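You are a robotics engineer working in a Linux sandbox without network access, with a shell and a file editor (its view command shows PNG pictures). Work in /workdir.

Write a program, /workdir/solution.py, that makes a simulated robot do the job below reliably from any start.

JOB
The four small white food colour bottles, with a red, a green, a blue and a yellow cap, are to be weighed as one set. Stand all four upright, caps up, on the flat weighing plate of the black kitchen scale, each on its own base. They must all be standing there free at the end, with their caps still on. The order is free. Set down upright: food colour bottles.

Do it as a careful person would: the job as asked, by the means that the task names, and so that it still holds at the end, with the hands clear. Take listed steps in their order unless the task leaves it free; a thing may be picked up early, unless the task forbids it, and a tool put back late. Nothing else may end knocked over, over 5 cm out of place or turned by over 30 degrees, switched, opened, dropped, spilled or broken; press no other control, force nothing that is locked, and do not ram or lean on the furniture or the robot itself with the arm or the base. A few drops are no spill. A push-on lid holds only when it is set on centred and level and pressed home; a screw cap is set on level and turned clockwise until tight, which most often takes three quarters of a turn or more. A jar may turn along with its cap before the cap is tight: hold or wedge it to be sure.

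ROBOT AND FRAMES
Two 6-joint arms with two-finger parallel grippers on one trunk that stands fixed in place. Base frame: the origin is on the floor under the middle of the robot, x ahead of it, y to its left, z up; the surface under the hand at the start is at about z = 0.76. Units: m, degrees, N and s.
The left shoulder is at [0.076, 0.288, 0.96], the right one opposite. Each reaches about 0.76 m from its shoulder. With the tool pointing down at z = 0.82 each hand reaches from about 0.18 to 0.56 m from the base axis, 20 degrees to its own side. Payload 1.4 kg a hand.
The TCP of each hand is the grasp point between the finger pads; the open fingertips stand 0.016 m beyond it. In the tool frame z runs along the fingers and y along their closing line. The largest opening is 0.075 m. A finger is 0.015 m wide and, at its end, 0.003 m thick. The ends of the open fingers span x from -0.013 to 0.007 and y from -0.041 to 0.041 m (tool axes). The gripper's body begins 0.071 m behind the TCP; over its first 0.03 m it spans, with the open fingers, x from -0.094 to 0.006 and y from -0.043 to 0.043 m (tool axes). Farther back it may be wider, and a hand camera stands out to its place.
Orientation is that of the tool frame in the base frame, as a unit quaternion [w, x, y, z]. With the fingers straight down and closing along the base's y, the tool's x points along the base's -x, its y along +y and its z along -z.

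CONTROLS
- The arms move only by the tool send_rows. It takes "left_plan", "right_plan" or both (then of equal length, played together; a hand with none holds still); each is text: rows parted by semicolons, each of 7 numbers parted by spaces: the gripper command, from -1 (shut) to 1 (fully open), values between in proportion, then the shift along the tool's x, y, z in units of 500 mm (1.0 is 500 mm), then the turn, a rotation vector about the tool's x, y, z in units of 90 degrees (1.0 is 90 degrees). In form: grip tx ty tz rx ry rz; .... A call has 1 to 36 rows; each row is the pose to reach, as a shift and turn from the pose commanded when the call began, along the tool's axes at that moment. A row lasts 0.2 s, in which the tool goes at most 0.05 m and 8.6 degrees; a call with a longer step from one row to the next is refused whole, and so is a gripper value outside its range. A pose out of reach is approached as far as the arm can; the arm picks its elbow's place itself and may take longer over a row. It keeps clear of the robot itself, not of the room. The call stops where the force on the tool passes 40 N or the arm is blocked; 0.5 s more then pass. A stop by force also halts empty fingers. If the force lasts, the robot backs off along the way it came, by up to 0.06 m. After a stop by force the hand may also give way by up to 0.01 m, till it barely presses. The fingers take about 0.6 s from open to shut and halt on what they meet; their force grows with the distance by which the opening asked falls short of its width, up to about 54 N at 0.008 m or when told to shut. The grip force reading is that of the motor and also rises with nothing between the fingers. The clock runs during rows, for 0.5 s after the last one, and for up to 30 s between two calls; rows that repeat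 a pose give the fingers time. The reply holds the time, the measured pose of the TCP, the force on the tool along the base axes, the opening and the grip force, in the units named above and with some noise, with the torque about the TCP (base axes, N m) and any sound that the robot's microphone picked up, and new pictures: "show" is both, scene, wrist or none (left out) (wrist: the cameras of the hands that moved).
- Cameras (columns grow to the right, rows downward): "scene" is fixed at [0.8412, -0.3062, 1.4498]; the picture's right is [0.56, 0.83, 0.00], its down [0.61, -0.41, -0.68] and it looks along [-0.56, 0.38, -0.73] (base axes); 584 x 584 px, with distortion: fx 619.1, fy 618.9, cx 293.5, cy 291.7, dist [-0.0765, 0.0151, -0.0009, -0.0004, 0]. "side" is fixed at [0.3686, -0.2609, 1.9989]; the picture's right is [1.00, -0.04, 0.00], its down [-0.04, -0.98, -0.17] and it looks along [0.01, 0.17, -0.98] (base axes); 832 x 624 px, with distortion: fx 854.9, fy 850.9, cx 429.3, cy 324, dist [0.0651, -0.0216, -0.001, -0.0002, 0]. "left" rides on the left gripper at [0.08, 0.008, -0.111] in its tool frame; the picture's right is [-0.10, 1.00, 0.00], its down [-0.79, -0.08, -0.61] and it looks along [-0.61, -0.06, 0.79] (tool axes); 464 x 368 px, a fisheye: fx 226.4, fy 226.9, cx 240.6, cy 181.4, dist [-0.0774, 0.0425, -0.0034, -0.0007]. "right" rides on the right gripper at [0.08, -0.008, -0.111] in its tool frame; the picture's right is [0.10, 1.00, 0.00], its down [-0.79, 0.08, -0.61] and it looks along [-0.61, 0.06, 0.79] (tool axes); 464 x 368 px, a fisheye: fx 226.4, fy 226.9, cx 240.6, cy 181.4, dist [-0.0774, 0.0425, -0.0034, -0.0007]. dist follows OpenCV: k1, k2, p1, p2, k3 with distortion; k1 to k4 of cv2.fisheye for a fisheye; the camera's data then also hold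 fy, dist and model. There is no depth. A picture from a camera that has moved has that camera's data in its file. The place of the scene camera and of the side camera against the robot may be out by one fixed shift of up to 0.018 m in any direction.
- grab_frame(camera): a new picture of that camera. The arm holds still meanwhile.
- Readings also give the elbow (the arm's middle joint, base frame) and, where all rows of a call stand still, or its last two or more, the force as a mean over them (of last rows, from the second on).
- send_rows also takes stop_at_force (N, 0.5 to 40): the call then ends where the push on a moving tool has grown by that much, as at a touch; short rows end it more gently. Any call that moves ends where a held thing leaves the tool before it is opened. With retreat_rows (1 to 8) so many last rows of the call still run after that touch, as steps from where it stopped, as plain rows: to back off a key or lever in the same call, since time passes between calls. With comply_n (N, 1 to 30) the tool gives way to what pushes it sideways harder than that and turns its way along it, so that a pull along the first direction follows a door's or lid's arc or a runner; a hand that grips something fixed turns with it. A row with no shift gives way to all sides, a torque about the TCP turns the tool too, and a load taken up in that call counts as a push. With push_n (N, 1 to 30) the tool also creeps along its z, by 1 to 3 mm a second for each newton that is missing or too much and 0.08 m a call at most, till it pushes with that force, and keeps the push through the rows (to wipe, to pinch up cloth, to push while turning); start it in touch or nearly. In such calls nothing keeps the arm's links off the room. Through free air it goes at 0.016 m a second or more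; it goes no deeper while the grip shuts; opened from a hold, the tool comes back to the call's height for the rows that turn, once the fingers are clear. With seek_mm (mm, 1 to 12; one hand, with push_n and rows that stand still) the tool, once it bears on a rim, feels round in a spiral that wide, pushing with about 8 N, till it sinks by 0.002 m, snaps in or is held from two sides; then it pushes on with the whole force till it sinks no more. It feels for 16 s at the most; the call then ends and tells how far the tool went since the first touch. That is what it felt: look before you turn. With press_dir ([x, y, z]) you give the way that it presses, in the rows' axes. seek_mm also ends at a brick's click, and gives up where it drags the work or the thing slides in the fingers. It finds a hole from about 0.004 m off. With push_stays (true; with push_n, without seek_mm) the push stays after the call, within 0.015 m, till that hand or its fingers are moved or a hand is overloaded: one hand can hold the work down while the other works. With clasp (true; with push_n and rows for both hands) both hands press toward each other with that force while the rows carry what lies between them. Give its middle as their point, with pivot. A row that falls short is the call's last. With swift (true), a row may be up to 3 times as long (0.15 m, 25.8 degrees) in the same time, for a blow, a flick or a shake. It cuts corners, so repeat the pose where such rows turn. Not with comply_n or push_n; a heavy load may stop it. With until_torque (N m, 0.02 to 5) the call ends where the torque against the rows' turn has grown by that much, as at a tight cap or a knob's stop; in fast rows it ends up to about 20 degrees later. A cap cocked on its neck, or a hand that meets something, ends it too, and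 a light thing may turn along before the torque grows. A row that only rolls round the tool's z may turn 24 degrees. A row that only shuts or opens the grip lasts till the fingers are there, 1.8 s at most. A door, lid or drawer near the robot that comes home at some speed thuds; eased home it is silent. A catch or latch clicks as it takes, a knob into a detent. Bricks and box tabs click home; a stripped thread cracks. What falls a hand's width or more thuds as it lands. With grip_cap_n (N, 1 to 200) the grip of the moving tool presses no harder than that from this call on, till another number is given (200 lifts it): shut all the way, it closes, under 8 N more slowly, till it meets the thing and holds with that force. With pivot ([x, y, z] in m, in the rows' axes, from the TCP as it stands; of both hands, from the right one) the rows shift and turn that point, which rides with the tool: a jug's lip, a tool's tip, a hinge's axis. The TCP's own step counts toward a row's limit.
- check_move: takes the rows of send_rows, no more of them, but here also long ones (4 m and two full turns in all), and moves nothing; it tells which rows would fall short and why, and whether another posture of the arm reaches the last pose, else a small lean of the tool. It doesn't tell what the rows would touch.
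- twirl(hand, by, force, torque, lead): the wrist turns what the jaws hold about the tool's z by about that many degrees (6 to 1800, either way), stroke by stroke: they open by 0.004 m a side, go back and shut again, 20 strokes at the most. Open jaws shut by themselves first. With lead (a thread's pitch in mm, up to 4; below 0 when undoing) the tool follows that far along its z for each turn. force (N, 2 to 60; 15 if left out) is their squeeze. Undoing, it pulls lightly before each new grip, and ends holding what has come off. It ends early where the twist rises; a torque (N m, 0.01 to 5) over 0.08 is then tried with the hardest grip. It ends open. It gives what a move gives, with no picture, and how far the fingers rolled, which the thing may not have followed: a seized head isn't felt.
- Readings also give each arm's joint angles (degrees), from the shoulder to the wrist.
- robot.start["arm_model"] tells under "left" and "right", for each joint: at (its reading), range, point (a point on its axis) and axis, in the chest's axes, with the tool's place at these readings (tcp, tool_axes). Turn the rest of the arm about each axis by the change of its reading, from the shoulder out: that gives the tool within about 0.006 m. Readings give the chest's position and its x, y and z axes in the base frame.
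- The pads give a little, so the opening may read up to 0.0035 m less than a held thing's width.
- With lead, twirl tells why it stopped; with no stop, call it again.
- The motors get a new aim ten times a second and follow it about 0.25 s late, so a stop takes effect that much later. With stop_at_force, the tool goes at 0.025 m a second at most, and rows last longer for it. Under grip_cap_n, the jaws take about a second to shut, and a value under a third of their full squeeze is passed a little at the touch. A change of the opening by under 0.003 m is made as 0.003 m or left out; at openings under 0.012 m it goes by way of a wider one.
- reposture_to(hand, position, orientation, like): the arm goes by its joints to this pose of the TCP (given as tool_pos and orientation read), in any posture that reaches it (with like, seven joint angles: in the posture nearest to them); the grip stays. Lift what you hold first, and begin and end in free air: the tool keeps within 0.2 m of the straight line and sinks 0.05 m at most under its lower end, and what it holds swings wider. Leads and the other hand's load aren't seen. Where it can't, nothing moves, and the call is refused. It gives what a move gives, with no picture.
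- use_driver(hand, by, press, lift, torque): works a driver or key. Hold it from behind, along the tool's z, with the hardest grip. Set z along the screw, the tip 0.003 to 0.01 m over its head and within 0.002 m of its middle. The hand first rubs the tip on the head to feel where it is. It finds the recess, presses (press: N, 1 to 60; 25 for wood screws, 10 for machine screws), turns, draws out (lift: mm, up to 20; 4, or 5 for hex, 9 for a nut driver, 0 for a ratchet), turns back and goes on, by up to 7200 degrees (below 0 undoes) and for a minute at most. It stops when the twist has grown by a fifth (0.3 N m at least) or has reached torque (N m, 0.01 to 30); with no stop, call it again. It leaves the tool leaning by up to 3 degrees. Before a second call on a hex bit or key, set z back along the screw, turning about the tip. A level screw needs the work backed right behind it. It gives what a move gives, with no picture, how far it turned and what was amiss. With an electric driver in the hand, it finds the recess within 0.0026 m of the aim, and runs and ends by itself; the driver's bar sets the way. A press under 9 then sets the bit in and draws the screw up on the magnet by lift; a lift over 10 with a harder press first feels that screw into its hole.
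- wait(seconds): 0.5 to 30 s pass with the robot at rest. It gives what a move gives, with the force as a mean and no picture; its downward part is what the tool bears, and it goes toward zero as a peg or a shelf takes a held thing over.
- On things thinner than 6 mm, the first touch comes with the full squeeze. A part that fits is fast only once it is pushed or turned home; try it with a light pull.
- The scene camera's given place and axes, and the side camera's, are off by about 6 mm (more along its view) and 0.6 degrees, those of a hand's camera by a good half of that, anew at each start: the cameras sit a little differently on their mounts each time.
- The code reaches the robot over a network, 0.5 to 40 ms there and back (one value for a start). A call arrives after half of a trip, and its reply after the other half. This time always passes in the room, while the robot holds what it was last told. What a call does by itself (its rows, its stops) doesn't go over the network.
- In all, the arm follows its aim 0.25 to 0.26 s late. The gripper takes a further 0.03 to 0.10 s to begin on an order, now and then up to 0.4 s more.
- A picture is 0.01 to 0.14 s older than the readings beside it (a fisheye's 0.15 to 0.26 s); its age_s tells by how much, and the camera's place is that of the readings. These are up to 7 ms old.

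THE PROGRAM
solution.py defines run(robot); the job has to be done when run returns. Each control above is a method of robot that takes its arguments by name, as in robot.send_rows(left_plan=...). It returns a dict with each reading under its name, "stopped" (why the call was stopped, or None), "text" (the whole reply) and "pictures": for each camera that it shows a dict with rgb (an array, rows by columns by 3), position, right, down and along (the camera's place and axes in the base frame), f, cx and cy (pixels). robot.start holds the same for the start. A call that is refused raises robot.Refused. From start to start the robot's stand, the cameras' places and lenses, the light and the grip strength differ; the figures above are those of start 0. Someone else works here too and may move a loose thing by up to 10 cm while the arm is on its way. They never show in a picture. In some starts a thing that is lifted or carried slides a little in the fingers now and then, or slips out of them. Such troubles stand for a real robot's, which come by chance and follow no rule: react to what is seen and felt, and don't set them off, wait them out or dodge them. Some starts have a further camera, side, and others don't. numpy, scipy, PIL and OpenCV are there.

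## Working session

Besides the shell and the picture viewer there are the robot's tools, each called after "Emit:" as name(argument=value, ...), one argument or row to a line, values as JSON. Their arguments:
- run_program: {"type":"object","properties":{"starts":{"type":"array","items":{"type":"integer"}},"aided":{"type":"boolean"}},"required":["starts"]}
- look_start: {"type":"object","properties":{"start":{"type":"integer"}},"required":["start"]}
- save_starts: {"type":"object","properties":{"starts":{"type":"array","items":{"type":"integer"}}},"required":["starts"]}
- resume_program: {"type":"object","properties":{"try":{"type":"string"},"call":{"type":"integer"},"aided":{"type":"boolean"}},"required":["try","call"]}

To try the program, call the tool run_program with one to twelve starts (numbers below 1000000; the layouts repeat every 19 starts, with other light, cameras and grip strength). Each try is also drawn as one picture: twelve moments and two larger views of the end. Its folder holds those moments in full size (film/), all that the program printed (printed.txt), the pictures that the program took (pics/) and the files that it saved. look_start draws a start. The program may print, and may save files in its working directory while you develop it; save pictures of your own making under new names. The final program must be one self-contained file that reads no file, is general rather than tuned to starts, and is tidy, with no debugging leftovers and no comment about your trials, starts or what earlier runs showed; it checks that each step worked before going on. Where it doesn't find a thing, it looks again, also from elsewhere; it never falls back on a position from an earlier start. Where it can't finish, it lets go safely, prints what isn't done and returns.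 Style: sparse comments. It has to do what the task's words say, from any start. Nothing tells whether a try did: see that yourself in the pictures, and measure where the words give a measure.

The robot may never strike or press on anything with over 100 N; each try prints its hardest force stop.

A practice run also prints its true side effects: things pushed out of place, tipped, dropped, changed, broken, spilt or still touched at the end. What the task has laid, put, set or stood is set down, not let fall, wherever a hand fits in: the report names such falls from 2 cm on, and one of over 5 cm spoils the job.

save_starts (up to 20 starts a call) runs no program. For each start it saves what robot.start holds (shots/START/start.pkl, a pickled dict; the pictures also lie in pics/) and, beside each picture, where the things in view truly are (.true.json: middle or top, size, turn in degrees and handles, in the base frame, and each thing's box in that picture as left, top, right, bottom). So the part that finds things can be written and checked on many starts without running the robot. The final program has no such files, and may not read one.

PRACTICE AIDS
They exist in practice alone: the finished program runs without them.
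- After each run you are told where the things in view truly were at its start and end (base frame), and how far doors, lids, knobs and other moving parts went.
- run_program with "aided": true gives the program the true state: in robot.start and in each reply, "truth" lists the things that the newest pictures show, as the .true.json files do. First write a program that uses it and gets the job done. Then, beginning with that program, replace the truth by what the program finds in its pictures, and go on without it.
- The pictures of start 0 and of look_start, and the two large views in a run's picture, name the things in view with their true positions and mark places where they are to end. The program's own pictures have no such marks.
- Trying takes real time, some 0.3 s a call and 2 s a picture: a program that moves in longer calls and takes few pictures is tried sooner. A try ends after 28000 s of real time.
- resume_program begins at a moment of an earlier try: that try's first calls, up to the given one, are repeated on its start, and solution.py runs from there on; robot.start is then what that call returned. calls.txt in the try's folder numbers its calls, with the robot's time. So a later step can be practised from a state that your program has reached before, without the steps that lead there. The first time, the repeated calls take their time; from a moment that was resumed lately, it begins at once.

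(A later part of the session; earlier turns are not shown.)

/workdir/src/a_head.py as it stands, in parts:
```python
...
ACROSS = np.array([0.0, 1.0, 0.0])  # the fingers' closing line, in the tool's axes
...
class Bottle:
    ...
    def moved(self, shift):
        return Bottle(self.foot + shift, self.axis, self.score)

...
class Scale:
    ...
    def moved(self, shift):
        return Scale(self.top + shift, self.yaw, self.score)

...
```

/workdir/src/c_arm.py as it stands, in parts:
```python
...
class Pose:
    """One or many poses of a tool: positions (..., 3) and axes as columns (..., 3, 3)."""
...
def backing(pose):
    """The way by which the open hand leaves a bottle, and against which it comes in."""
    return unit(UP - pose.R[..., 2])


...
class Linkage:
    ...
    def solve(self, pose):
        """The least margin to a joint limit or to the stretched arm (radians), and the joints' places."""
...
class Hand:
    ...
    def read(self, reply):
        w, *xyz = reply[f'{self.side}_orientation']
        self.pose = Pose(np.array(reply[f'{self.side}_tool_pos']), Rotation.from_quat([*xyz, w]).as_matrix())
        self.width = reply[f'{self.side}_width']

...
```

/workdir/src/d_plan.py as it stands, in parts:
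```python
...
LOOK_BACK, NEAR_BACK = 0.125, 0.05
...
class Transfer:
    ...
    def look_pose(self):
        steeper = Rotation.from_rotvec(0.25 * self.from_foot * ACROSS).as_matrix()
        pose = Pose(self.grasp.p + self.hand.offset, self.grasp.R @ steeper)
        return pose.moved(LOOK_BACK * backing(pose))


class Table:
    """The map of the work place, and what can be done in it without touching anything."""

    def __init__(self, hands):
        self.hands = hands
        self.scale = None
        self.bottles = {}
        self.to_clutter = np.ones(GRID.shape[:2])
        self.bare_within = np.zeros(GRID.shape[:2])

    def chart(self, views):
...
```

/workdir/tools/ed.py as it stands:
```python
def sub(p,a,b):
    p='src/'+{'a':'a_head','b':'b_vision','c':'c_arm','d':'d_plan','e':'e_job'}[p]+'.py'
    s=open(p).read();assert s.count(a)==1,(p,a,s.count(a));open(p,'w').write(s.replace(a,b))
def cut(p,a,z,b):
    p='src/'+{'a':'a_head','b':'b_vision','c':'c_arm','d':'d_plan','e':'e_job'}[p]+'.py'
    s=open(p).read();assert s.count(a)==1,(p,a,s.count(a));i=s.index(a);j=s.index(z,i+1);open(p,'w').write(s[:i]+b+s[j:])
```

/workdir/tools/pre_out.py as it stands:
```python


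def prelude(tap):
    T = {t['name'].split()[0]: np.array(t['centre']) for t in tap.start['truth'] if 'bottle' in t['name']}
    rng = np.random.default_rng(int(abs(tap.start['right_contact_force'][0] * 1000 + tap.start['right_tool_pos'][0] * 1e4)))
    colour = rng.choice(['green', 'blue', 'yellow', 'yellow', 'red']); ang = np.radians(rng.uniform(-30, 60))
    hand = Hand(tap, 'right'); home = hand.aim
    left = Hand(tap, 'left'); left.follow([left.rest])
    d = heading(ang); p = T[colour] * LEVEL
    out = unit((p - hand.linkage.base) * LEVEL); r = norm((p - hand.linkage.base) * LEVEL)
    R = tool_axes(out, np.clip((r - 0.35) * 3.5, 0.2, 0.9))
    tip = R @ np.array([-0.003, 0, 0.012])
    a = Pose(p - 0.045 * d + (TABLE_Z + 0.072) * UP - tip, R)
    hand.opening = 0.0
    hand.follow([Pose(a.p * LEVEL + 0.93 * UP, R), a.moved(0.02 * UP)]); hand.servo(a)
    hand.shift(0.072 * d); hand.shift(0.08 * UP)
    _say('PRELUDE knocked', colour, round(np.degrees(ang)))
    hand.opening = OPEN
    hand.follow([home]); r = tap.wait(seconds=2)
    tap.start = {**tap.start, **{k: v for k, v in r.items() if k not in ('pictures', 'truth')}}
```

Emit:
run_program(
  starts=[13,14,15,16,17,18],
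  aided=true,
)

```text
start 13: the program ran to its end; ended at 405 s after 265 calls; force stops 0; side effects: colour blue tipped; picture: runs/015_start13/film.png
truly, at the start (base frame, m): red food colour bottle middle [0.31, 0.04, 0.801], turned -90.0 degrees; kitchen scale pan top [0.418, -0.16, 0.778], turned -90.0 degrees; green food colour bottle middle [0.44, 0.08, 0.801], turned -90.0 degrees; blue food colour bottle middle [0.58, 0.04, 0.801], turned -90.0 degrees; yellow food colour bottle middle [0.58, -0.07, 0.801], turned -90.0 degrees; lid middle [0.44, 0.08, 0.838], turned -90.0 degrees; lid middle [0.31, 0.04, 0.838], turned -90.0 degrees; kitchen scale tare button middle [0.314, -0.215, 0.779], slid to -0.0 (shut 0.0, open 0.002); kitchen scale middle [0.4, -0.16, 0.769], turned -90.0 degrees; lid middle [0.58, 0.04, 0.838], turned -90.0 degrees; lid middle [0.58, -0.07, 0.838], turned -90.0 degrees; sponge middle [0.66, -0.22, 0.776]
truly, at the end (base frame, m): red food colour bottle middle [0.379, -0.193, 0.819], turned -97.0 degrees; kitchen scale pan top [0.418, -0.16, 0.778], turned -90.0 degrees; green food colour bottle middle [0.457, -0.129, 0.819], turned -85.0 degrees; blue food colour bottle middle [0.616, 0.076, 0.776], turned -56.0 degrees; yellow food colour bottle middle [0.46, -0.196, 0.819], turned -98.0 degrees; lid middle [0.379, -0.193, 0.856], turned -97.0 degrees; kitchen scale tare button middle [0.314, -0.215, 0.779], slid to -0.0 (shut 0.0, open 0.002); lid middle [0.46, -0.196, 0.856], turned -98.0 degrees; lid middle [0.457, -0.129, 0.856], turned -85.0 degrees; kitchen scale middle [0.4, -0.16, 0.769], turned -90.0 degrees
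truly, parts that move: kitchen scale tare button slides from 0 (shut) to 2 (open) mm: -0 at the start, -0 to -0 on the way, -0 at the end; clamshell lid turns from 0 (shut) to 180 (open) degrees: 180 at the start, 180 to 180 on the way, 180 at the end; dial turns from 0 (shut) to 355 (open) degrees: 0 at the start, 0 to 0 on the way, 0 at the end; white mixer whisk turns from 0 (shut) to 360 (open) degrees: 0 at the start, 0 to 0 on the way, 0 at the end; white mixer planetary hub turns from 0 (shut) to 360 (open) degrees: -0 at the start, -0 to -0 on the way, -0 at the end
Not done: not standing on the weighing plate: blue.

start 14: the program ran to its end; ended at 245 s after 211 calls; force stops 0; side effects: none; picture: runs/015_start14/film.png
truly, at the start (base frame, m): red food colour bottle middle [0.31, 0.04, 0.801], turned -90.0 degrees; kitchen scale pan top [0.418, -0.16, 0.778], turned -90.0 degrees; green food colour bottle middle [0.44, 0.08, 0.801], turned -90.0 degrees; blue food colour bottle middle [0.58, 0.04, 0.801], turned -90.0 degrees; yellow food colour bottle middle [0.58, -0.07, 0.801], turned -90.0 degrees; lid middle [0.31, 0.04, 0.838], turned -90.0 degrees; lid middle [0.44, 0.08, 0.838], turned -90.0 degrees; kitchen scale tare button middle [0.314, -0.215, 0.779], slid to -0.0 (shut 0.0, open 0.002); kitchen scale middle [0.4, -0.16, 0.769], turned -90.0 degrees; lid middle [0.58, 0.04, 0.838], turned -90.0 degrees; lid middle [0.58, -0.07, 0.838], turned -90.0 degrees; sponge middle [0.66, -0.22, 0.776]; dial middle [0.749, -0.055, 0.808], turned to 0.0 degrees (shut 0.0, open 355.0)
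truly, at the end (base frame, m): red food colour bottle middle [0.387, -0.124, 0.819], turned -85.0 degrees; kitchen scale pan top [0.418, -0.16, 0.778], turned -90.0 degrees; green food colour bottle middle [0.387, -0.191, 0.819], turned -162.0 degrees; blue food colour bottle middle [0.461, -0.193, 0.819], turned -94.0 degrees; yellow food colour bottle middle [0.46, -0.12, 0.819], turned -103.0 degrees; lid middle [0.387, -0.191, 0.856], turned -162.0 degrees; kitchen scale tare button middle [0.314, -0.215, 0.779], slid to -0.0 (shut 0.0, open 0.002); lid middle [0.387, -0.124, 0.856], turned -85.0 degrees; lid middle [0.461, -0.193, 0.856], turned -94.0 degrees; kitchen scale middle [0.4, -0.16, 0.769], turned -90.0 degrees; lid middle [0.46, -0.12, 0.856], turned -103.0 degrees
truly, parts that move: kitchen scale tare button slides from 0 (shut) to 2 (open) mm: -0 at the start, -0 to -0 on the way, -0 at the end; dial turns from 0 (shut) to 355 (open) degrees: 0 at the start, 0 to 0 on the way, 0 at the end; white mixer whisk turns from 0 (shut) to 360 (open) degrees: 0 at the start, 0 to 0 on the way, 0 at the end; clamshell lid turns from 0 (shut) to 180 (open) degrees: 180 at the start, 180 to 180 on the way, 180 at the end; white mixer planetary hub turns from 0 (shut) to 360 (open) degrees: -0 at the start, -0 to -0 on the way, -0 at the end
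Done: all four bottles stand on the weighing plate.

start 15: the program ran to its end; ended at 166 s after 151 calls; force stops 0; side effects: none; picture: runs/015_start15/film.png
truly, at the start (base frame, m): red food colour bottle middle [0.31, 0.04, 0.801], turned -90.0 degrees; kitchen scale pan top [0.418, -0.16, 0.778], turned -90.0 degrees; green food colour bottle middle [0.44, 0.08, 0.801], turned -90.0 degrees; blue food colour bottle middle [0.58, 0.04, 0.801], turned -90.0 degrees; yellow food colour bottle middle [0.58, -0.07, 0.801], turned -90.0 degrees; lid middle [0.31, 0.04, 0.838], turned -90.0 degrees; kitchen scale tare button middle [0.314, -0.215, 0.779], slid to -0.0 (shut 0.0, open 0.002); lid middle [0.44, 0.08, 0.838], turned -90.0 degrees; kitchen scale middle [0.4, -0.16, 0.769], turned -90.0 degrees; lid middle [0.58, -0.07, 0.838], turned -90.0 degrees; lid middle [0.58, 0.04, 0.838], turned -90.0 degrees; sponge middle [0.66, -0.22, 0.776]
truly, at the end (base frame, m): red food colour bottle middle [0.38, -0.131, 0.819], turned -97.0 degrees; kitchen scale pan top [0.418, -0.16, 0.778], turned -90.0 degrees; green food colour bottle middle [0.38, -0.202, 0.819], turned -103.0 degrees; blue food colour bottle middle [0.462, -0.129, 0.819], turned -117.0 degrees; yellow food colour bottle middle [0.454, -0.197, 0.819], turned -96.0 degrees; lid middle [0.38, -0.202, 0.856], turned -103.0 degrees; kitchen scale tare button middle [0.314, -0.215, 0.779], slid to -0.0 (shut 0.0, open 0.002); lid middle [0.38, -0.131, 0.856], turned -97.0 degrees; lid middle [0.454, -0.197, 0.856], turned -96.0 degrees; lid middle [0.462, -0.129, 0.856], turned -117.0 degrees; kitchen scale middle [0.4, -0.16, 0.769], turned -90.0 degrees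; clamshell lid middle [0.533, 0.675, 1.026], turned to 180.0 degrees (shut 0.0, open 180.0)
truly, parts that move: kitchen scale tare button slides from 0 (shut) to 2 (open) mm: -0 at the start, -0 to -0 on the way, -0 at the end; clamshell lid turns from 0 (shut) to 180 (open) degrees: 180 at the start, 180 to 180 on the way, 180 at the end; dial turns from 0 (shut) to 355 (open) degrees: 0 at the start, 0 to 0 on the way, 0 at the end; white mixer whisk turns from 0 (shut) to 360 (open) degrees: 0 at the start, 0 to 0 on the way, 0 at the end; white mixer planetary hub turns from 0 (shut) to 360 (open) degrees: -0 at the start, -0 to -0 on the way, -0 at the end
Done: all four bottles stand on the weighing plate.

start 16: the program ran to its end; ended at 282 s after 247 calls; force stops 0; side effects: none; picture: runs/015_start16/film.png
truly, at the start (base frame, m): red food colour bottle middle [0.31, 0.04, 0.801], turned -90.0 degrees; kitchen scale pan top [0.418, -0.16, 0.778], turned -90.0 degrees; green food colour bottle middle [0.44, 0.08, 0.801], turned -90.0 degrees; blue food colour bottle middle [0.58, 0.04, 0.801], turned -90.0 degrees; yellow food colour bottle middle [0.58, -0.07, 0.801], turned -90.0 degrees; lid middle [0.31, 0.04, 0.838], turned -90.0 degrees; lid middle [0.44, 0.08, 0.838], turned -90.0 degrees; kitchen scale tare button middle [0.314, -0.215, 0.779], slid to -0.0 (shut 0.0, open 0.002); kitchen scale middle [0.4, -0.16, 0.769], turned -90.0 degrees; lid middle [0.58, 0.04, 0.838], turned -90.0 degrees; lid middle [0.58, -0.07, 0.838], turned -90.0 degrees; sponge middle [0.66, -0.22, 0.776]
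truly, at the end (base frame, m): red food colour bottle middle [0.385, -0.126, 0.819], turned -85.0 degrees; green food colour bottle middle [0.46, -0.124, 0.819], turned -129.0 degrees; blue food colour bottle middle [0.456, -0.194, 0.819], turned -92.0 degrees; yellow food colour bottle middle [0.39, -0.194, 0.819], turned 20.0 degrees; lid middle [0.39, -0.194, 0.856], turned 20.0 degrees; kitchen scale tare button middle [0.314, -0.215, 0.779], slid to -0.0 (shut 0.0, open 0.002); lid middle [0.385, -0.126, 0.856], turned -85.0 degrees; lid middle [0.456, -0.194, 0.856], turned -92.0 degrees; kitchen scale middle [0.4, -0.16, 0.769], turned -90.0 degrees; lid middle [0.46, -0.124, 0.856], turned -129.0 degrees; clamshell lid middle [0.533, 0.675, 1.026], turned to 180.0 degrees (shut 0.0, open 180.0)
truly, parts that move: kitchen scale tare button slides from 0 (shut) to 2 (open) mm: -0 at the start, -0 to -0 on the way, -0 at the end; dial turns from 0 (shut) to 355 (open) degrees: 0 at the start, 0 to 0 on the way, 0 at the end; clamshell lid turns from 0 (shut) to 180 (open) degrees: 180 at the start, 180 to 180 on the way, 180 at the end; white mixer planetary hub turns from 0 (shut) to 360 (open) degrees: -0 at the start, -0 to -0 on the way, -0 at the end; white mixer whisk turns from 0 (shut) to 360 (open) degrees: 0 at the start, 0 to 0 on the way, 0 at the end
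Done: all four bottles stand on the weighing plate.

start 17: the program ran to its end; ended at 289 s after 252 calls; force stops 0; side effects: none; picture: runs/015_start17/film.png
truly, at the start (base frame, m): red food colour bottle middle [0.31, 0.04, 0.801], turned -90.0 degrees; kitchen scale pan top [0.418, -0.16, 0.778], turned -90.0 degrees; green food colour bottle middle [0.44, 0.08, 0.801], turned -90.0 degrees; blue food colour bottle middle [0.58, 0.04, 0.801], turned -90.0 degrees; yellow food colour bottle middle [0.58, -0.07, 0.801], turned -90.0 degrees; lid middle [0.31, 0.04, 0.838], turned -90.0 degrees; lid middle [0.44, 0.08, 0.838], turned -90.0 degrees; kitchen scale tare button middle [0.314, -0.215, 0.779], slid to -0.0 (shut 0.0, open 0.002); kitchen scale middle [0.4, -0.16, 0.769], turned -90.0 degrees; lid middle [0.58, 0.04, 0.838], turned -90.0 degrees; lid middle [0.58, -0.07, 0.838], turned -90.0 degrees; sponge middle [0.66, -0.22, 0.776]
truly, at the end (base frame, m): red food colour bottle middle [0.457, -0.193, 0.819], turned 144.0 degrees; kitchen scale pan top [0.418, -0.16, 0.778], turned -90.0 degrees; green food colour bottle middle [0.39, -0.193, 0.819], turned -118.0 degrees; blue food colour bottle middle [0.459, -0.123, 0.819], turned -116.0 degrees; yellow food colour bottle middle [0.379, -0.126, 0.819], turned -48.0 degrees; lid middle [0.39, -0.193, 0.856], turned -118.0 degrees; kitchen scale tare button middle [0.314, -0.215, 0.779], slid to -0.0 (shut 0.0, open 0.002); lid middle [0.379, -0.126, 0.856], turned -48.0 degrees; lid middle [0.457, -0.193, 0.856], turned 144.0 degrees; kitchen scale middle [0.4, -0.16, 0.769], turned -90.0 degrees; lid middle [0.459, -0.123, 0.856], turned -116.0 degrees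; clamshell lid middle [0.534, 0.675, 1.026], turned to 180.0 degrees (shut 0.0, open 180.0)
truly, parts that move: kitchen scale tare button slides from 0 (shut) to 2 (open) mm: -0 at the start, -0 to -0 on the way, -0 at the end; clamshell lid turns from 0 (shut) to 180 (open) degrees: 180 at the start, 180 to 180 on the way, 180 at the end; dial turns from 0 (shut) to 355 (open) degrees: 0 at the start, 0 to 0 on the way, 0 at the end; white mixer planetary hub turns from 0 (shut) to 360 (open) degrees: -0 at the start, -0 to -0 on the way, -0 at the end; white mixer whisk turns from 0 (shut) to 360 (open) degrees: 0 at the start, 0 to 0 on the way, 0 at the end
Done: all four bottles stand on the weighing plate.

start 18: the program ran to its end; ended at 251 s after 215 calls; force stops 0; side effects: none; picture: runs/015_start18/film.png
truly, at the start (base frame, m): red food colour bottle middle [0.31, 0.04, 0.801], turned -90.0 degrees; kitchen scale pan top [0.418, -0.16, 0.778], turned -90.0 degrees; green food colour bottle middle [0.44, 0.08, 0.801], turned -90.0 degrees; blue food colour bottle middle [0.58, 0.04, 0.801], turned -90.0 degrees; yellow food colour bottle middle [0.58, -0.07, 0.801], turned -90.0 degrees; lid middle [0.31, 0.04, 0.838], turned -90.0 degrees; lid middle [0.44, 0.08, 0.838], turned -90.0 degrees; kitchen scale tare button middle [0.314, -0.215, 0.779], slid to -0.0 (shut 0.0, open 0.002); kitchen scale middle [0.4, -0.16, 0.769], turned -90.0 degrees; lid middle [0.58, -0.07, 0.838], turned -90.0 degrees; lid middle [0.58, 0.04, 0.838], turned -90.0 degrees; sponge middle [0.66, -0.22, 0.776]; dial middle [0.749, -0.055, 0.808], turned to 0.0 degrees (shut 0.0, open 355.0); kitchen timer middle [0.749, -0.055,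 0.777], turned -90.0 degrees
truly, at the end (base frame, m): red food colour bottle middle [0.385, -0.121, 0.819], turned -70.0 degrees; kitchen scale pan top [0.418, -0.16, 0.778], turned -90.0 degrees; green food colour bottle middle [0.387, -0.193, 0.819], turned -152.0 degrees; blue food colour bottle middle [0.461, -0.124, 0.819], turned -114.0 degrees; yellow food colour bottle middle [0.459, -0.194, 0.819], turned -84.0 degrees; lid middle [0.387, -0.193, 0.856], turned -152.0 degrees; kitchen scale tare button middle [0.314, -0.215, 0.779], slid to -0.0 (shut 0.0, open 0.002); lid middle [0.385, -0.121, 0.856], turned -70.0 degrees; lid middle [0.459, -0.194, 0.856], turned -84.0 degrees; kitchen scale middle [0.4, -0.16, 0.769], turned -90.0 degrees; lid middle [0.461, -0.124, 0.856], turned -114.0 degrees; clamshell lid middle [0.533, 0.675, 1.026], turned to 180.0 degrees (shut 0.0, open 180.0)
truly, parts that move: kitchen scale tare button slides from 0 (shut) to 2 (open) mm: -0 at the start, -0 to -0 on the way, -0 at the end; dial turns from 0 (shut) to 355 (open) degrees: 0 at the start, 0 to 0 on the way, 0 at the end; clamshell lid turns from 0 (shut) to 180 (open) degrees: 180 at the start, 180 to 180 on the way, 180 at the end; white mixer whisk turns from 0 (shut) to 360 (open) degrees: 0 at the start, 0 to 0 on the way, 0 at the end; white mixer planetary hub turns from 0 (shut) to 360 (open) degrees: -0 at the start, -0 to -0 on the way, -0 at the end
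Done: all four bottles stand on the weighing plate.
```

```bash
cd /workdir && cat > tools/lyrep.sh <<'EOF'
#!/bin/bash
# the log up to the moment at which no bottle lies any more
for d in runs/$1*; do echo "== $d"; grep -v -e route -e ' firm True' -e ' align' -e ' down' $d/debug.txt | awk '/PRELUDE/{p=1} p{print} /stock/&&!/Ls/&&p{exit}' | sed -E 's/stock scale.*\} /stock /' | cut -c1-${3:-150} | head -${2:-32}; done
EOF
chmod +x tools/lyrep.sh; tools/lyrep.sh 015
```

```text
== runs/015_start13
  5  12.0 PRELUDE knocked blue 38
 12  22.3 stock r[ 7 15]s1.00 g[10 16]s1.00 b[15 16]Ls1.00 y[13 11]s0.86
 12  22.3 plan blue left 9.67 t140 h42 w0.075 beds [631  92 776]L32 0.4s
 14  30.1   !! STOP None ["left hand out of reach, approached as far as the arm can: row 16 (row 16: the arm can't take that pose from this posture; s
 15  31.2   !! STOP None ["left hand out of reach, approached as far as the arm can: row 3 (row 3: the arm can't take that pose from this posture; sho
 16  32.2   !! STOP None ["left hand out of reach, approached as far as the arm can: row 1 (row 1: the arm can't take that pose from this posture; sho
 17  33.0   !! STOP None ["left hand out of reach, approached as far as the arm can: row 1 (row 1: the arm can't take that pose from this posture; sho
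 17  33.0 plan None 0.5s
 21  39.0 stock r[ 7 15]s1.00 g[10 16]s1.00 b[15 16]Ls1.00 y[12 11]s0.86
 21  39.0 plan blue left 11.67 t140 h42 w0.075 beds [631  92 776]L32 0.4s
 23  46.6   !! STOP None ["left hand out of reach, approached as far as the arm can: row 16 (row 16: the arm can't take that pose from this posture; s
 24  47.5   !! STOP None ["left hand out of reach, approached as far as the arm can: row 2 (row 2: the arm can't take that pose from this posture; sho
 25  48.5   !! STOP None ["left hand out of reach, approached as far as the arm can: row 1 (row 1: the arm can't take that pose from this posture; sho
 26  49.5   !! STOP None ["left hand out of reach, approached as far as the arm can: row 2 (row 2: the arm can't take that pose from this posture; sho
 26  49.5 plan None 0.6s
 30  55.4 stock r[ 7 15]s1.00 g[10 16]s1.00 b[15 16]Ls1.00 y[12 11]s0.86
 30  55.4 plan yellow right 0.04 t35 h33 w0.075 slots [592 -59 801] 0.5s
 33  59.4  sight True yellow offset [-2  0  5] err [11 11  5] [592 -59 801] s0.82
 33  59.4 plan yellow right 0.04 t35 h33 w0.075 slots [592 -59 801] 0.7s
 35  61.9  sight True yellow offset [-6 -1  6] err [ 7 10  6] [592 -59 801] s1.00
 38  67.5  pick True t35 h33 err[ 6 11  5] true z/tilt [802   0] w0.0294 loose=False fit[1 0 2]
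 41  70.5  hold 0.07 [ 461 -191  819]
 58  85.7  touch True off [ 7  1 -2] dz [-4.1 -4.5 -3.2 -4.1 -1.5 -0.1  0.2] t35 h33 err[8 4 3] true z/tilt [820   1] w0.0294 loose=False fit[1 0 2]
 64  92.1 stock r[ 7 15]s1.00 g[10 16]s1.00 b[15 16]Ls1.00 y[1 5]s0.90m19
 64  92.1 plan blue right 9.91 t140 h34 w0.075 beds [631  92 776]L32 0.4s
 65  97.0   !! STOP None ["right hand out of reach, approached as far as the arm can: row 13 (row 13: the arm can't take that pose from this posture; 
 66  97.9   !! STOP None ["right hand out of reach, approached as far as the arm can: row 2 (row 2: the arm can't take that pose from this posture; sh
 67  98.8   !! STOP None ["right hand out of reach, approached as far as the arm can: row 1 (row 1: the arm can't take that pose from this posture; sh
 68  99.7   !! STOP None ["right hand out of reach, approached as far as the arm can: row 2 (row 2: the arm can't take that pose from this posture; sh
 68  99.7 plan None 0.3s
 71 103.2 stock r[ 7 15]s1.00 g[10 16]s0.99 b[15 16]Ls1.00 y[2 5]s0.87m18
 71 103.2 plan green right 0.19 t27 h33 w0.075 slots [450  96 801] 0.7s
== runs/015_start14
  5  12.2 PRELUDE knocked green 55
 13  23.6 stock r[4 4]s1.00 g[2 3]Ls1.00 b[2 3]s1.00 y[2 4]s0.89
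 13  23.6 plan green right 7.70 t140 h34 w0.075 beds [479 122 776]L56 1.3s
 16  29.0  sight True green offset [-4  5  6] err [-2  7  6] [479 122 776]L59 s0.96
 16  29.0 plan green right 2.23 t140 h34 w0.075 beds [479 122 776]L59 0.9s
 20  36.5  pick True t140 h37 err[1 5 6] true z/tilt [776  90] w0.0305 loose=False fitNone
 23  39.5  hold 1.11 [380 138 776]L81
 35  51.3  touch True off [2 4 1] dz [-3.8 -4.3 -4.9 -3.  -3.3 -0.3  0.1] t140 h37 err[0 6 6] true z/tilt [776  90] w0.0305 loose=False fitNone
 37  54.4   !! MOVED ['green', 'food'] [381 139 776  90] -> [372 141 776  90]
 41  59.3 stock r[4 4]s1.00 g[4 2]Ls1.00 b[2 3]s1.00 y[2 4]s0.88
 41  59.3 plan green left 4.14 t50 h34 w0.075 spots [376 143 776]L78 0.6s
 45  66.9  sight True green offset [-4 -3 -2] err [ 0 -1 -2] [376 143 776]L79 s1.00
 45  66.9 plan green left 0.85 t50 h34 w0.075 spots [376 143 776]L79 1.3s
 47  70.1  sight True green offset [-3 -5  0] err [ 1 -3  0] [376 143 776]L80 s1.00
 50  74.9  pick True t50 h33 err[-1 -2  0] true z/tilt [776  90] w0.0313 loose=False fit[ 1 -3  1]
 53  77.6  hold 1.53 [460  60 801]
 69  94.3  touch True off [ 6 -5  3] dz [-4.3 -3.9 -4.6 -0.5 -0.3 -0.5  0.8] t50 h33 err[-3 -2  3] true z/tilt [802   2] w0.0313 loose=False fit[0 1 0
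 76 103.8 stock r[4 4]s1.00 g[3 3]s1.00 b[2 3]s1.00 y[2 4]s0.89
== runs/015_start15
  5  11.9 PRELUDE knocked green -6
 12  22.0 stock r[1 0]s1.00 g[2 2]s0.91 b[2 3]s0.89 y[3 4]s0.84
== runs/015_start16
  5  11.9 PRELUDE knocked yellow 18
 12  21.4 stock r[-7  5]s1.00 g[-2  6]s0.96 b[2 5]s0.93 y[3 4]Ls1.00
 12  21.4 plan blue right 1.03 t42 h33 w0.075 spots [582  45 801] 1.0s
 15  26.3  sight True blue offset [-6 -8 -1] err [-4 -4 -1] [582  45 801] s0.90
 15  26.3 plan blue right 0.98 t42 h33 w0.075 spots [582  45 801] 0.8s
 17  28.8  sight True blue offset [-5 -8  1] err [-3 -4  1] [582  45 801] s1.00
 20  33.7  pick True t43 h36 err[ 0 -5  0] true z/tilt [802   0] w0.0312 loose=False fit[1 2 1]
 23  36.6  hold 0.94 [ 580 -180  801]
 38  50.8  touch True off [ 2  0 -1] dz [-4.2 -4.3 -3.  -4.9 -1.   0.   0. ] t43 h36 err[-1 -5 -2] true z/tilt [802   1] w0.0312 loose=False fit[1 0 1
 44  58.0 stock r[-7  5]s1.00 g[-3  6]s0.97 b[ 4 -1]s0.85 y[3 4]Ls1.00
 44  58.0 plan yellow right 7.80 t140 h34 w0.075 beds [626  -6 776]L11 0.9s
 48  63.0  sight True yellow offset [-9 -8 -2] err [-5 -4 -2] [626  -6 776]L12 s1.00
 48  63.0 plan yellow right 2.32 t140 h34 w0.075 beds [626  -6 776]L12 1.7s
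 52  71.4  pick True t140 h38 err[-6 -6 -2] true z/tilt [776  91] w0.03 loose=False fitNone
 55  74.3  hold 1.54 [540  98 776]L85
 69  88.5  touch True off [1 3 4] dz [-2.7 -5.7 -2.8 -0.9 -0.4 -0.1  0.3] t140 h38 err[  1 -11   2] true z/tilt [776  91] w0.03 loose=False fitNone
 75  96.5 stock r[-7  5]s1.00 g[-3  6]s0.96 b[ 4 -1]s0.85 y[-1  7]Ls0.99
 75  96.5 plan yellow left 4.57 t50 h34 w0.075 spots [531 111 776]L80 0.5s
 79 104.1  sight True yellow offset [ -1 -11  -7] err [-2 -4 -7] [531 111 776]L80 s1.00
 79 104.1 plan yellow left 1.18 t50 h34 w0.075 spots [531 111 776]L80 1.5s
 81 107.6  sight True yellow offset [  1 -12  -4] err [ 0 -5 -4] [531 111 776]L80 s1.00
 84 112.5  pick True t50 h33 err[-1 -5 -4] true z/tilt [776  91] w0.0304 loose=False fit[ 1 -2  1]
 87 115.3  hold 1.92 [340 140 801]
102 131.1  touch True off [ 6 -3  1] dz [-25.2  -3.7  -4.8  -3.8  -1.9  -0.2   0.2] t50 h33 err[ 3 -2 -3] true z/tilt [802   2] w0.0304 loose=False fi
109 140.2 stock r[-7  5]s1.00 g[-3  6]s0.97 b[ 4 -1]s0.85 y[-7  9]s0.99
== runs/015_start17
  5  12.1 PRELUDE knocked red 35
 12  22.0 stock r[  6 -12]Ls0.97 g[  6 -11]s1.00 b[  6 -11]s1.00 y[  6 -10]s1.00
 12  22.0 plan red right 7.61 t140 h34 w0.075 beds [354  66 776]L33 0.7s
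 15  26.1  sight True red offset [-4 13 -2] err [ 2  1 -2] [354  66 776]L33 s0.99
 15  26.1 plan red right 2.12 t140 h34 w0.075 beds [354  66 776]L33 0.8s
 19  33.5  pick True t140 h38 err[ 1  1 -2] true z/tilt [776  91] w0.0302 loose=False fitNone
 22  36.3  hold 1.16 [340 138 776]L78
 35  49.5  touch True off [3 4 2] dz [-4.7 -3.1 -1.7 -0.4 -0.4  0.2  0.3] t140 h38 err[1 1 0] true z/tilt [776  90] w0.0302 loose=False fitNone
 41  57.4 stock r[  6 -13]Ls0.99 g[  6 -11]s1.00 b[  6 -11]s1.00 y[  6 -10]s1.00
 41  57.4 plan red left 4.18 t50 h34 w0.075 spots [344 142 776]L77 1.0s
 46  65.7  sight True red offset [ 7  4 -1] err [ 2 -4 -1] [333 147 776]L75 s1.00
 46  65.7 plan red left 0.87 t50 h34 w0.075 spots [333 147 776]L75 2.3s
 48  69.8  sight True red offset [ 2  3 -2] err [-3 -5 -2] [333 147 776]L75 s1.00
 51  74.6  pick True t50 h33 err[-5 -4 -2] true z/tilt [776  91] w0.0306 loose=False fit[ 1 -1  1]
 53  76.4  hold 1.60 [340  20 801]
 67  92.1  touch True off [ 4 -4 15] dz [ -1.1 -28.4  -0.6  -0.3  -0.4   0.    0.8] t50 h33 err[ -3 -12  12] true z/tilt [802   2] w0.0306 loose=False
 74 102.0 stock r[  6 -11]s1.00 g[  6 -11]s1.00 b[  6 -11]s1.00 y[  6 -10]s1.00
== runs/015_start18
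  5  12.1 PRELUDE knocked green 50
 12  22.6 stock r[  3 -11]s1.00 g[ -1 -12]Ls1.00 b[ 0 -9]s1.00 y[ 1 -8]s1.00
 12  22.6 plan green left 7.88 t115 h34 w0.075 beds [474 103 776]L33 0.6s
 17  30.0  sight True green offset [-5  5 -3] err [-6 -6 -3] [474 104 776]L30 s0.94
 17  30.0 plan green left 2.53 t115 h34 w0.075 beds [474 104 776]L30 1.4s
 19  33.2  sight True green offset [ 0  7 -4] err [-1 -5 -4] [474 104 776]L31 s0.88
 22  38.0  pick True t115 h32 err[-3 -2 -4] true z/tilt [776  91] w0.0306 loose=False fitNone
 25  40.7  hold 1.97 [379 102 776]L-56
 40  55.6  touch True off [-1  1  1] dz [-3.1 -4.  -4.6 -3.9 -1.4 -0.3  0.1] t115 h32 err[-1  2 -4] true z/tilt [776  92] w0.0306 loose=False fitNone
 47  64.7 stock r[  3 -11]s1.00 g[  0 -12]Ls1.00 b[ 0 -9]s1.00 y[ 1 -8]s1.00
 47  64.7 plan green right 3.78 t50 h34 w0.075 spots [378  95 776]L-52 0.9s
 50  71.2  sight True green offset [-4 11 -2] err [-4 -1 -2] [378  95 776]L-52 s1.00
 50  71.2 plan green right 0.79 t50 h34 w0.075 spots [378  95 776]L-52 1.6s
 52  74.4  sight True green offset [-1 10  1] err [-1 -2  1] [378  95 776]L-52 s1.00
 55  79.4  pick True t50 h34 err[ 1 -1  1] true z/tilt [776  91] w0.0304 loose=False fit[ 0 -1  0]
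 58  82.1  hold 1.34 [460  20 801]
 77 100.9  touch True off [ 3  4 -8] dz [-4.1 -3.4 -3.7 -4.7 -3.4 -0.4  0.1] t50 h34 err[ 7 -3 -8] true z/tilt [802   3] w0.0304 loose=False fit[-1  0
 83 108.0 stock r[  3 -11]s1.00 g[  2 -10]s1.00 b[ 0 -9]s1.00 y[ 1 -8]s1.00
```

```bash
cd /workdir && cat > /tmp/e7.py <<'EOF'
exec(open('tools/ed.py').read())
cut('d','''        steeper = Rotation''','''

class Table:''','''        for steeper in (0.25, 0.12, 0) if self.from_foot else (0,):
            pose = Pose(self.grasp.p, self.grasp.R @ Rotation.from_rotvec(steeper * ACROSS).as_matrix())
            pose = pose.moved(LOOK_BACK * backing(pose) + self.hand.offset)
            if self.hand.linkage.solve(pose)[0] > 0.05:
                break
        return pose
''')
EOF
python3 /tmp/e7.py && sed -n '/^class Transfer/,/^class Table/p' src/d_plan.py && ./build.sh tools/tail.py tools/pre_out.py
```

```text
class Transfer:
    cost: float
    hand: Hand
    colour: str
    held: Bottle
    grasp: Pose
    opening: float
    goals: object  # a function that lists (cost, place) from the map as it then is

    @property
    def from_foot(self):
        """Whether the hand comes in from the foot end, where the body hides the cap from its camera."""
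        return self.held.axis[2] > 0.5

    @property
    def look_pose(self):
        for steeper in (0.25, 0.12, 0) if self.from_foot else (0,):
            pose = Pose(self.grasp.p, self.grasp.R @ Rotation.from_rotvec(steeper * ACROSS).as_matrix())
            pose = pose.moved(LOOK_BACK * backing(pose) + self.hand.offset)
            if self.hand.linkage.solve(pose)[0] > 0.05:
                break
        return pose


class Table:
1506 solution.py
```

Emit:
run_program(
  starts=[13,3,6,7,12,20],
  aided=true,
)

```text
start 13: the program ran to its end; ended at 270 s after 219 calls; force stops 0; side effects: none; picture: runs/016_start13/film.png
truly, at the start (base frame, m): red food colour bottle middle [0.31, 0.04, 0.801], turned -90.0 degrees; kitchen scale pan top [0.418, -0.16, 0.778], turned -90.0 degrees; green food colour bottle middle [0.44, 0.08, 0.801], turned -90.0 degrees; blue food colour bottle middle [0.58, 0.04, 0.801], turned -90.0 degrees; yellow food colour bottle middle [0.58, -0.07, 0.801], turned -90.0 degrees; lid middle [0.44, 0.08, 0.838], turned -90.0 degrees; lid middle [0.31, 0.04, 0.838], turned -90.0 degrees; kitchen scale tare button middle [0.314, -0.215, 0.779], slid to -0.0 (shut 0.0, open 0.002); kitchen scale middle [0.4, -0.16, 0.769], turned -90.0 degrees; lid middle [0.58, 0.04, 0.838], turned -90.0 degrees; lid middle [0.58, -0.07, 0.838], turned -90.0 degrees; sponge middle [0.66, -0.22, 0.776]
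truly, at the end (base frame, m): red food colour bottle middle [0.381, -0.125, 0.819], turned -103.0 degrees; kitchen scale pan top [0.417, -0.159, 0.778], turned -90.0 degrees; green food colour bottle middle [0.382, -0.203, 0.819], turned -89.0 degrees; blue food colour bottle middle [0.455, -0.121, 0.819], turned -98.0 degrees; yellow food colour bottle middle [0.458, -0.195, 0.819], turned -99.0 degrees; lid middle [0.382, -0.203, 0.856], turned -89.0 degrees; kitchen scale tare button middle [0.313, -0.214, 0.779], slid to -0.0 (shut 0.0, open 0.002); lid middle [0.381, -0.125, 0.856], turned -103.0 degrees; lid middle [0.458, -0.195, 0.856], turned -99.0 degrees; kitchen scale middle [0.399, -0.159, 0.769], turned -90.0 degrees; lid middle [0.455, -0.121, 0.856], turned -98.0 degrees; clamshell lid middle [0.533, 0.675, 1.026], turned to 180.0 degrees (shut 0.0, open 180.0)
truly, parts that move: kitchen scale tare button slides from 0 (shut) to 2 (open) mm: -0 at the start, -0 to -0 on the way, -0 at the end; clamshell lid turns from 0 (shut) to 180 (open) degrees: 180 at the start, 180 to 180 on the way, 180 at the end; dial turns from 0 (shut) to 355 (open) degrees: 0 at the start, 0 to 0 on the way, 0 at the end; white mixer whisk turns from 0 (shut) to 360 (open) degrees: 0 at the start, 0 to 0 on the way, 0 at the end; white mixer planetary hub turns from 0 (shut) to 360 (open) degrees: -0 at the start, -0 to -0 on the way, -0 at the end
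Done: all four bottles stand on the weighing plate.

start 3: the program ran to its end; ended at 144 s after 122 calls; force stops 0; side effects: colour yellow tipped; picture: runs/016_start3/film.png
truly, at the start (base frame, m): red food colour bottle middle [0.36, 0.04, 0.801], turned -90.0 degrees; kitchen scale pan top [0.468, -0.16, 0.778], turned -90.0 degrees; green food colour bottle middle [0.49, 0.08, 0.801], turned -90.0 degrees; blue food colour bottle middle [0.63, 0.04, 0.801], turned -90.0 degrees; yellow food colour bottle middle [0.63, -0.07, 0.801], turned -90.0 degrees; lid middle [0.36, 0.04, 0.838], turned -90.0 degrees; lid middle [0.49, 0.08, 0.838], turned -90.0 degrees; kitchen scale tare button middle [0.364, -0.215, 0.779], slid to -0.0 (shut 0.0, open 0.002); kitchen scale middle [0.45, -0.16, 0.769], turned -90.0 degrees; lid middle [0.63, 0.04, 0.838], turned -90.0 degrees; lid middle [0.63, -0.07, 0.838], turned -90.0 degrees
truly, at the end (base frame, m): red food colour bottle middle [0.436, -0.199, 0.819], turned -123.0 degrees; kitchen scale pan top [0.468, -0.16, 0.778], turned -90.0 degrees; green food colour bottle middle [0.502, -0.123, 0.819], turned -82.0 degrees; blue food colour bottle middle [0.498, -0.197, 0.819], turned -99.0 degrees; yellow food colour bottle middle [0.669, -0.033, 0.776], turned -55.0 degrees; lid middle [0.436, -0.199, 0.856], turned -123.0 degrees; kitchen scale tare button middle [0.364, -0.215, 0.779], slid to -0.0 (shut 0.0, open 0.002); lid middle [0.498, -0.197, 0.856], turned -99.0 degrees; kitchen scale middle [0.45, -0.16, 0.769], turned -90.0 degrees; lid middle [0.502, -0.123, 0.856], turned -82.0 degrees
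truly, parts that move: kitchen scale tare button slides from 0 (shut) to 2 (open) mm: -0 at the start, -0 to -0 on the way, -0 at the end; dial turns from 0 (shut) to 355 (open) degrees: 0 at the start, 0 to 0 on the way, 0 at the end; white mixer planetary hub turns from 0 (shut) to 360 (open) degrees: -0 at the start, -0 to -0 on the way, -0 at the end
Not done: not standing on the weighing plate: yellow.

start 6: the program ran to its end; ended at 136 s after 115 calls; force stops 0; side effects: colour blue tipped; picture: runs/016_start6/film.png
truly, at the start (base frame, m): red food colour bottle middle [0.36, 0.04, 0.801], turned -90.0 degrees; kitchen scale pan top [0.468, -0.16, 0.778], turned -90.0 degrees; green food colour bottle middle [0.49, 0.08, 0.801], turned -90.0 degrees; blue food colour bottle middle [0.63, 0.04, 0.801], turned -90.0 degrees; yellow food colour bottle middle [0.63, -0.07, 0.801], turned -90.0 degrees; lid middle [0.36, 0.04, 0.838], turned -90.0 degrees; kitchen scale tare button middle [0.364, -0.215, 0.779], slid to -0.0 (shut 0.0, open 0.002); lid middle [0.49, 0.08, 0.838], turned -90.0 degrees; kitchen scale middle [0.45, -0.16, 0.769], turned -90.0 degrees; lid middle [0.63, 0.04, 0.838], turned -90.0 degrees; lid middle [0.63, -0.07, 0.838], turned -90.0 degrees
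truly, at the end (base frame, m): red food colour bottle middle [0.434, -0.195, 0.819], turned -92.0 degrees; kitchen scale pan top [0.468, -0.16, 0.778], turned -90.0 degrees; green food colour bottle middle [0.509, -0.124, 0.819], turned -141.0 degrees; blue food colour bottle middle [0.679, -0.007, 0.776], turned 79.0 degrees; yellow food colour bottle middle [0.512, -0.196, 0.819], turned -101.0 degrees; lid middle [0.434, -0.195, 0.856], turned -92.0 degrees; kitchen scale tare button middle [0.364, -0.215, 0.779], slid to -0.0 (shut 0.0, open 0.002); lid middle [0.512, -0.196, 0.856], turned -101.0 degrees; kitchen scale middle [0.45, -0.16, 0.769], turned -90.0 degrees; lid middle [0.509, -0.124, 0.856], turned -141.0 degrees
truly, parts that move: kitchen scale tare button slides from 0 (shut) to 2 (open) mm: -0 at the start, -0 to -0 on the way, -0 at the end; dial turns from 0 (shut) to 355 (open) degrees: 0 at the start, 0 to 0 on the way, 0 at the end; white mixer whisk turns from 0 (shut) to 360 (open) degrees: 0 at the start, 0 to 0 on the way, 0 at the end; white mixer planetary hub turns from 0 (shut) to 360 (open) degrees: -0 at the start, -0 to -0 on the way, -0 at the end
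Not done: not standing on the weighing plate: blue.

start 7: the program ran to its end; ended at 253 s after 215 calls; force stops 0; side effects: none; picture: runs/016_start7/film.png
truly, at the start (base frame, m): red food colour bottle middle [0.26, -0.01, 0.801], turned -90.0 degrees; kitchen scale pan top [0.368, -0.21, 0.778], turned -90.0 degrees; green food colour bottle middle [0.39, 0.03, 0.801], turned -90.0 degrees; blue food colour bottle middle [0.53, -0.01, 0.801], turned -90.0 degrees; yellow food colour bottle middle [0.53, -0.12, 0.801], turned -90.0 degrees; lid middle [0.26, -0.01, 0.838], turned -90.0 degrees; lid middle [0.39, 0.03, 0.838], turned -90.0 degrees; kitchen scale tare button middle [0.264, -0.265, 0.779], slid to -0.0 (shut 0.0, open 0.002); kitchen scale middle [0.35, -0.21, 0.769], turned -90.0 degrees; lid middle [0.53, -0.01, 0.838], turned -90.0 degrees; lid middle [0.53, -0.12, 0.838], turned -90.0 degrees; sponge middle [0.61, -0.27, 0.776]
truly, at the end (base frame, m): red food colour bottle middle [0.334, -0.175, 0.819], turned 144.0 degrees; kitchen scale pan top [0.368, -0.21, 0.778], turned -90.0 degrees; green food colour bottle middle [0.329, -0.25, 0.819], turned -110.0 degrees; blue food colour bottle middle [0.416, -0.171, 0.819], turned -85.0 degrees; yellow food colour bottle middle [0.401, -0.247, 0.819], turned -86.0 degrees; lid middle [0.329, -0.25, 0.856], turned -110.0 degrees; lid middle [0.401, -0.247, 0.856], turned -86.0 degrees; lid middle [0.334, -0.175, 0.856], turned 144.0 degrees; kitchen scale tare button middle [0.264, -0.265, 0.779], slid to -0.0 (shut 0.0, open 0.002); lid middle [0.416, -0.171, 0.856], turned -85.0 degrees; kitchen scale middle [0.35, -0.21, 0.769], turned -90.0 degrees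; paper gift bag middle [0.49, 0.631, 0.894]; sponge middle [0.61, -0.27, 0.776]
truly, parts that move: kitchen scale tare button slides from 0 (shut) to 2 (open) mm: -0 at the start, -0 to -0 on the way, -0 at the end; dial turns from 0 (shut) to 355 (open) degrees: 0 at the start, 0 to 0 on the way, 0 at the end; clamshell lid turns from 0 (shut) to 180 (open) degrees: 180 at the start, 180 to 180 on the way, 180 at the end; white mixer planetary hub turns from 0 (shut) to 360 (open) degrees: -0 at the start, -0 to -0 on the way, -0 at the end; white mixer whisk turns from 0 (shut) to 360 (open) degrees: 0 at the start, 0 to 0 on the way, 0 at the end
Done: all four bottles stand on the weighing plate.

start 12: the program ran to its end; ended at 275 s after 244 calls; force stops 0; side effects: none; picture: runs/016_start12/film.png
truly, at the start (base frame, m): red food colour bottle middle [0.26, -0.01, 0.801], turned -90.0 degrees; kitchen scale pan top [0.368, -0.21, 0.778], turned -90.0 degrees; green food colour bottle middle [0.39, 0.03, 0.801], turned -90.0 degrees; blue food colour bottle middle [0.53, -0.01, 0.801], turned -90.0 degrees; yellow food colour bottle middle [0.53, -0.12, 0.801], turned -90.0 degrees; lid middle [0.39, 0.03, 0.838], turned -90.0 degrees; lid middle [0.26, -0.01, 0.838], turned -90.0 degrees; kitchen scale tare button middle [0.264, -0.265, 0.779], slid to -0.0 (shut 0.0, open 0.002); lid middle [0.53, -0.01, 0.838], turned -90.0 degrees; kitchen scale middle [0.35, -0.21, 0.769], turned -90.0 degrees; lid middle [0.53, -0.12, 0.838], turned -90.0 degrees; sponge middle [0.61, -0.27, 0.776]; dial middle [0.699, -0.105, 0.808], turned to 0.0 degrees (shut 0.0, open 355.0); kitchen timer middle [0.699, -0.105, 0.777],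 turned -90.0 degrees
truly, at the end (base frame, m): red food colour bottle middle [0.334, -0.175, 0.819], turned -84.0 degrees; kitchen scale pan top [0.368, -0.21, 0.778], turned -90.0 degrees; green food colour bottle middle [0.333, -0.247, 0.819], turned -111.0 degrees; blue food colour bottle middle [0.403, -0.245, 0.819], turned -114.0 degrees; yellow food colour bottle middle [0.406, -0.177, 0.819], turned 119.0 degrees; lid middle [0.333, -0.247, 0.856], turned -111.0 degrees; lid middle [0.334, -0.175, 0.856], turned -84.0 degrees; lid middle [0.403, -0.245, 0.856], turned -114.0 degrees; kitchen scale tare button middle [0.264, -0.265, 0.779], slid to -0.0 (shut 0.0, open 0.002); lid middle [0.406, -0.177, 0.856], turned 119.0 degrees; kitchen scale middle [0.35, -0.21, 0.769], turned -90.0 degrees; clamshell lid middle [0.484, 0.625, 1.026], turned to 180.0 degrees (shut 0.0, open 180.0); paper gift bag middle [0.49, 0.631, 0.894]; piping template sheet middle [0.507, 0.634, 0.897], its own corners [[0.472, 0.717, 0.76], [0.539, 0.55, 0.76], [0.531, 0.547, 1.036], [0.464, 0.714, 1.036]], 15% lying open
truly, parts that move: kitchen scale tare button slides from 0 (shut) to 2 (open) mm: -0 at the start, -0 to -0 on the way, -0 at the end; dial turns from 0 (shut) to 355 (open) degrees: 0 at the start, 0 to 0 on the way, 0 at the end; clamshell lid turns from 0 (shut) to 180 (open) degrees: 180 at the start, 180 to 180 on the way, 180 at the end; white mixer planetary hub turns from 0 (shut) to 360 (open) degrees: -0 at the start, -0 to -0 on the way, -0 at the end; white mixer head turns from 0 (shut) to 52 (open) degrees: -0 at the start, -0 to -0 on the way, -0 at the end; white mixer whisk turns from 0 (shut) to 360 (open) degrees: 0 at the start, 0 to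 0 on the way, 0 at the end
Done: all four bottles stand on the weighing plate.

start 20: the program ran to its end; ended at 259 s after 217 calls; force stops 0; side effects: none; picture: runs/016_start20/film.png
truly, at the start (base frame, m): red food colour bottle middle [0.26, -0.01, 0.801], turned -90.0 degrees; kitchen scale pan top [0.368, -0.21, 0.778], turned -90.0 degrees; green food colour bottle middle [0.39, 0.03, 0.801], turned -90.0 degrees; blue food colour bottle middle [0.53, -0.01, 0.801], turned -90.0 degrees; yellow food colour bottle middle [0.53, -0.12, 0.801], turned -90.0 degrees; lid middle [0.26, -0.01, 0.838], turned -90.0 degrees; kitchen scale tare button middle [0.264, -0.265, 0.779], slid to -0.0 (shut 0.0, open 0.002); kitchen scale middle [0.35, -0.21, 0.769], turned -90.0 degrees; lid middle [0.39, 0.03, 0.838], turned -90.0 degrees; lid middle [0.53, -0.12, 0.838], turned -90.0 degrees; lid middle [0.53, -0.01, 0.838], turned -90.0 degrees; sponge middle [0.61, -0.27, 0.776]
truly, at the end (base frame, m): red food colour bottle middle [0.333, -0.176, 0.819], turned -108.0 degrees; green food colour bottle middle [0.331, -0.246, 0.819], turned -109.0 degrees; blue food colour bottle middle [0.407, -0.178, 0.819], turned -72.0 degrees; yellow food colour bottle middle [0.398, -0.248, 0.819], turned -86.0 degrees; lid middle [0.331, -0.246, 0.856], turned -109.0 degrees; lid middle [0.398, -0.248, 0.856], turned -86.0 degrees; lid middle [0.333, -0.176, 0.856], turned -108.0 degrees; kitchen scale tare button middle [0.264, -0.265, 0.779], slid to -0.0 (shut 0.0, open 0.002); lid middle [0.407, -0.178, 0.856], turned -72.0 degrees; kitchen scale middle [0.35, -0.21, 0.769], turned -90.0 degrees; clamshell lid middle [0.483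, 0.625, 1.026], turned to 180.0 degrees (shut 0.0, open 180.0); paper gift bag middle [0.49, 0.631, 0.894]; piping template sheet middle [0.507, 0.634, 0.897], its own corners [[0.472, 0.717, 0.76], [0.539, 0.55, 0.76], [0.531, 0.547, 1.036], [0.463, 0.714, 1.036]], 15% lying open; sponge middle [0.61, -0.27, 0.776]
truly, parts that move: kitchen scale tare button slides from 0 (shut) to 2 (open) mm: -0 at the start, -0 to -0 on the way, -0 at the end; clamshell lid turns from 0 (shut) to 180 (open) degrees: 180 at the start, 180 to 180 on the way, 180 at the end; dial turns from 0 (shut) to 355 (open) degrees: 0 at the start, 0 to 0 on the way, 0 at the end; white mixer whisk turns from 0 (shut) to 360 (open) degrees: 0 at the start, 0 to 0 on the way, 0 at the end; white mixer planetary hub turns from 0 (shut) to 360 (open) degrees: -0 at the start, -0 to -0 on the way, -0 at the end
Done: all four bottles stand on the weighing plate.
```

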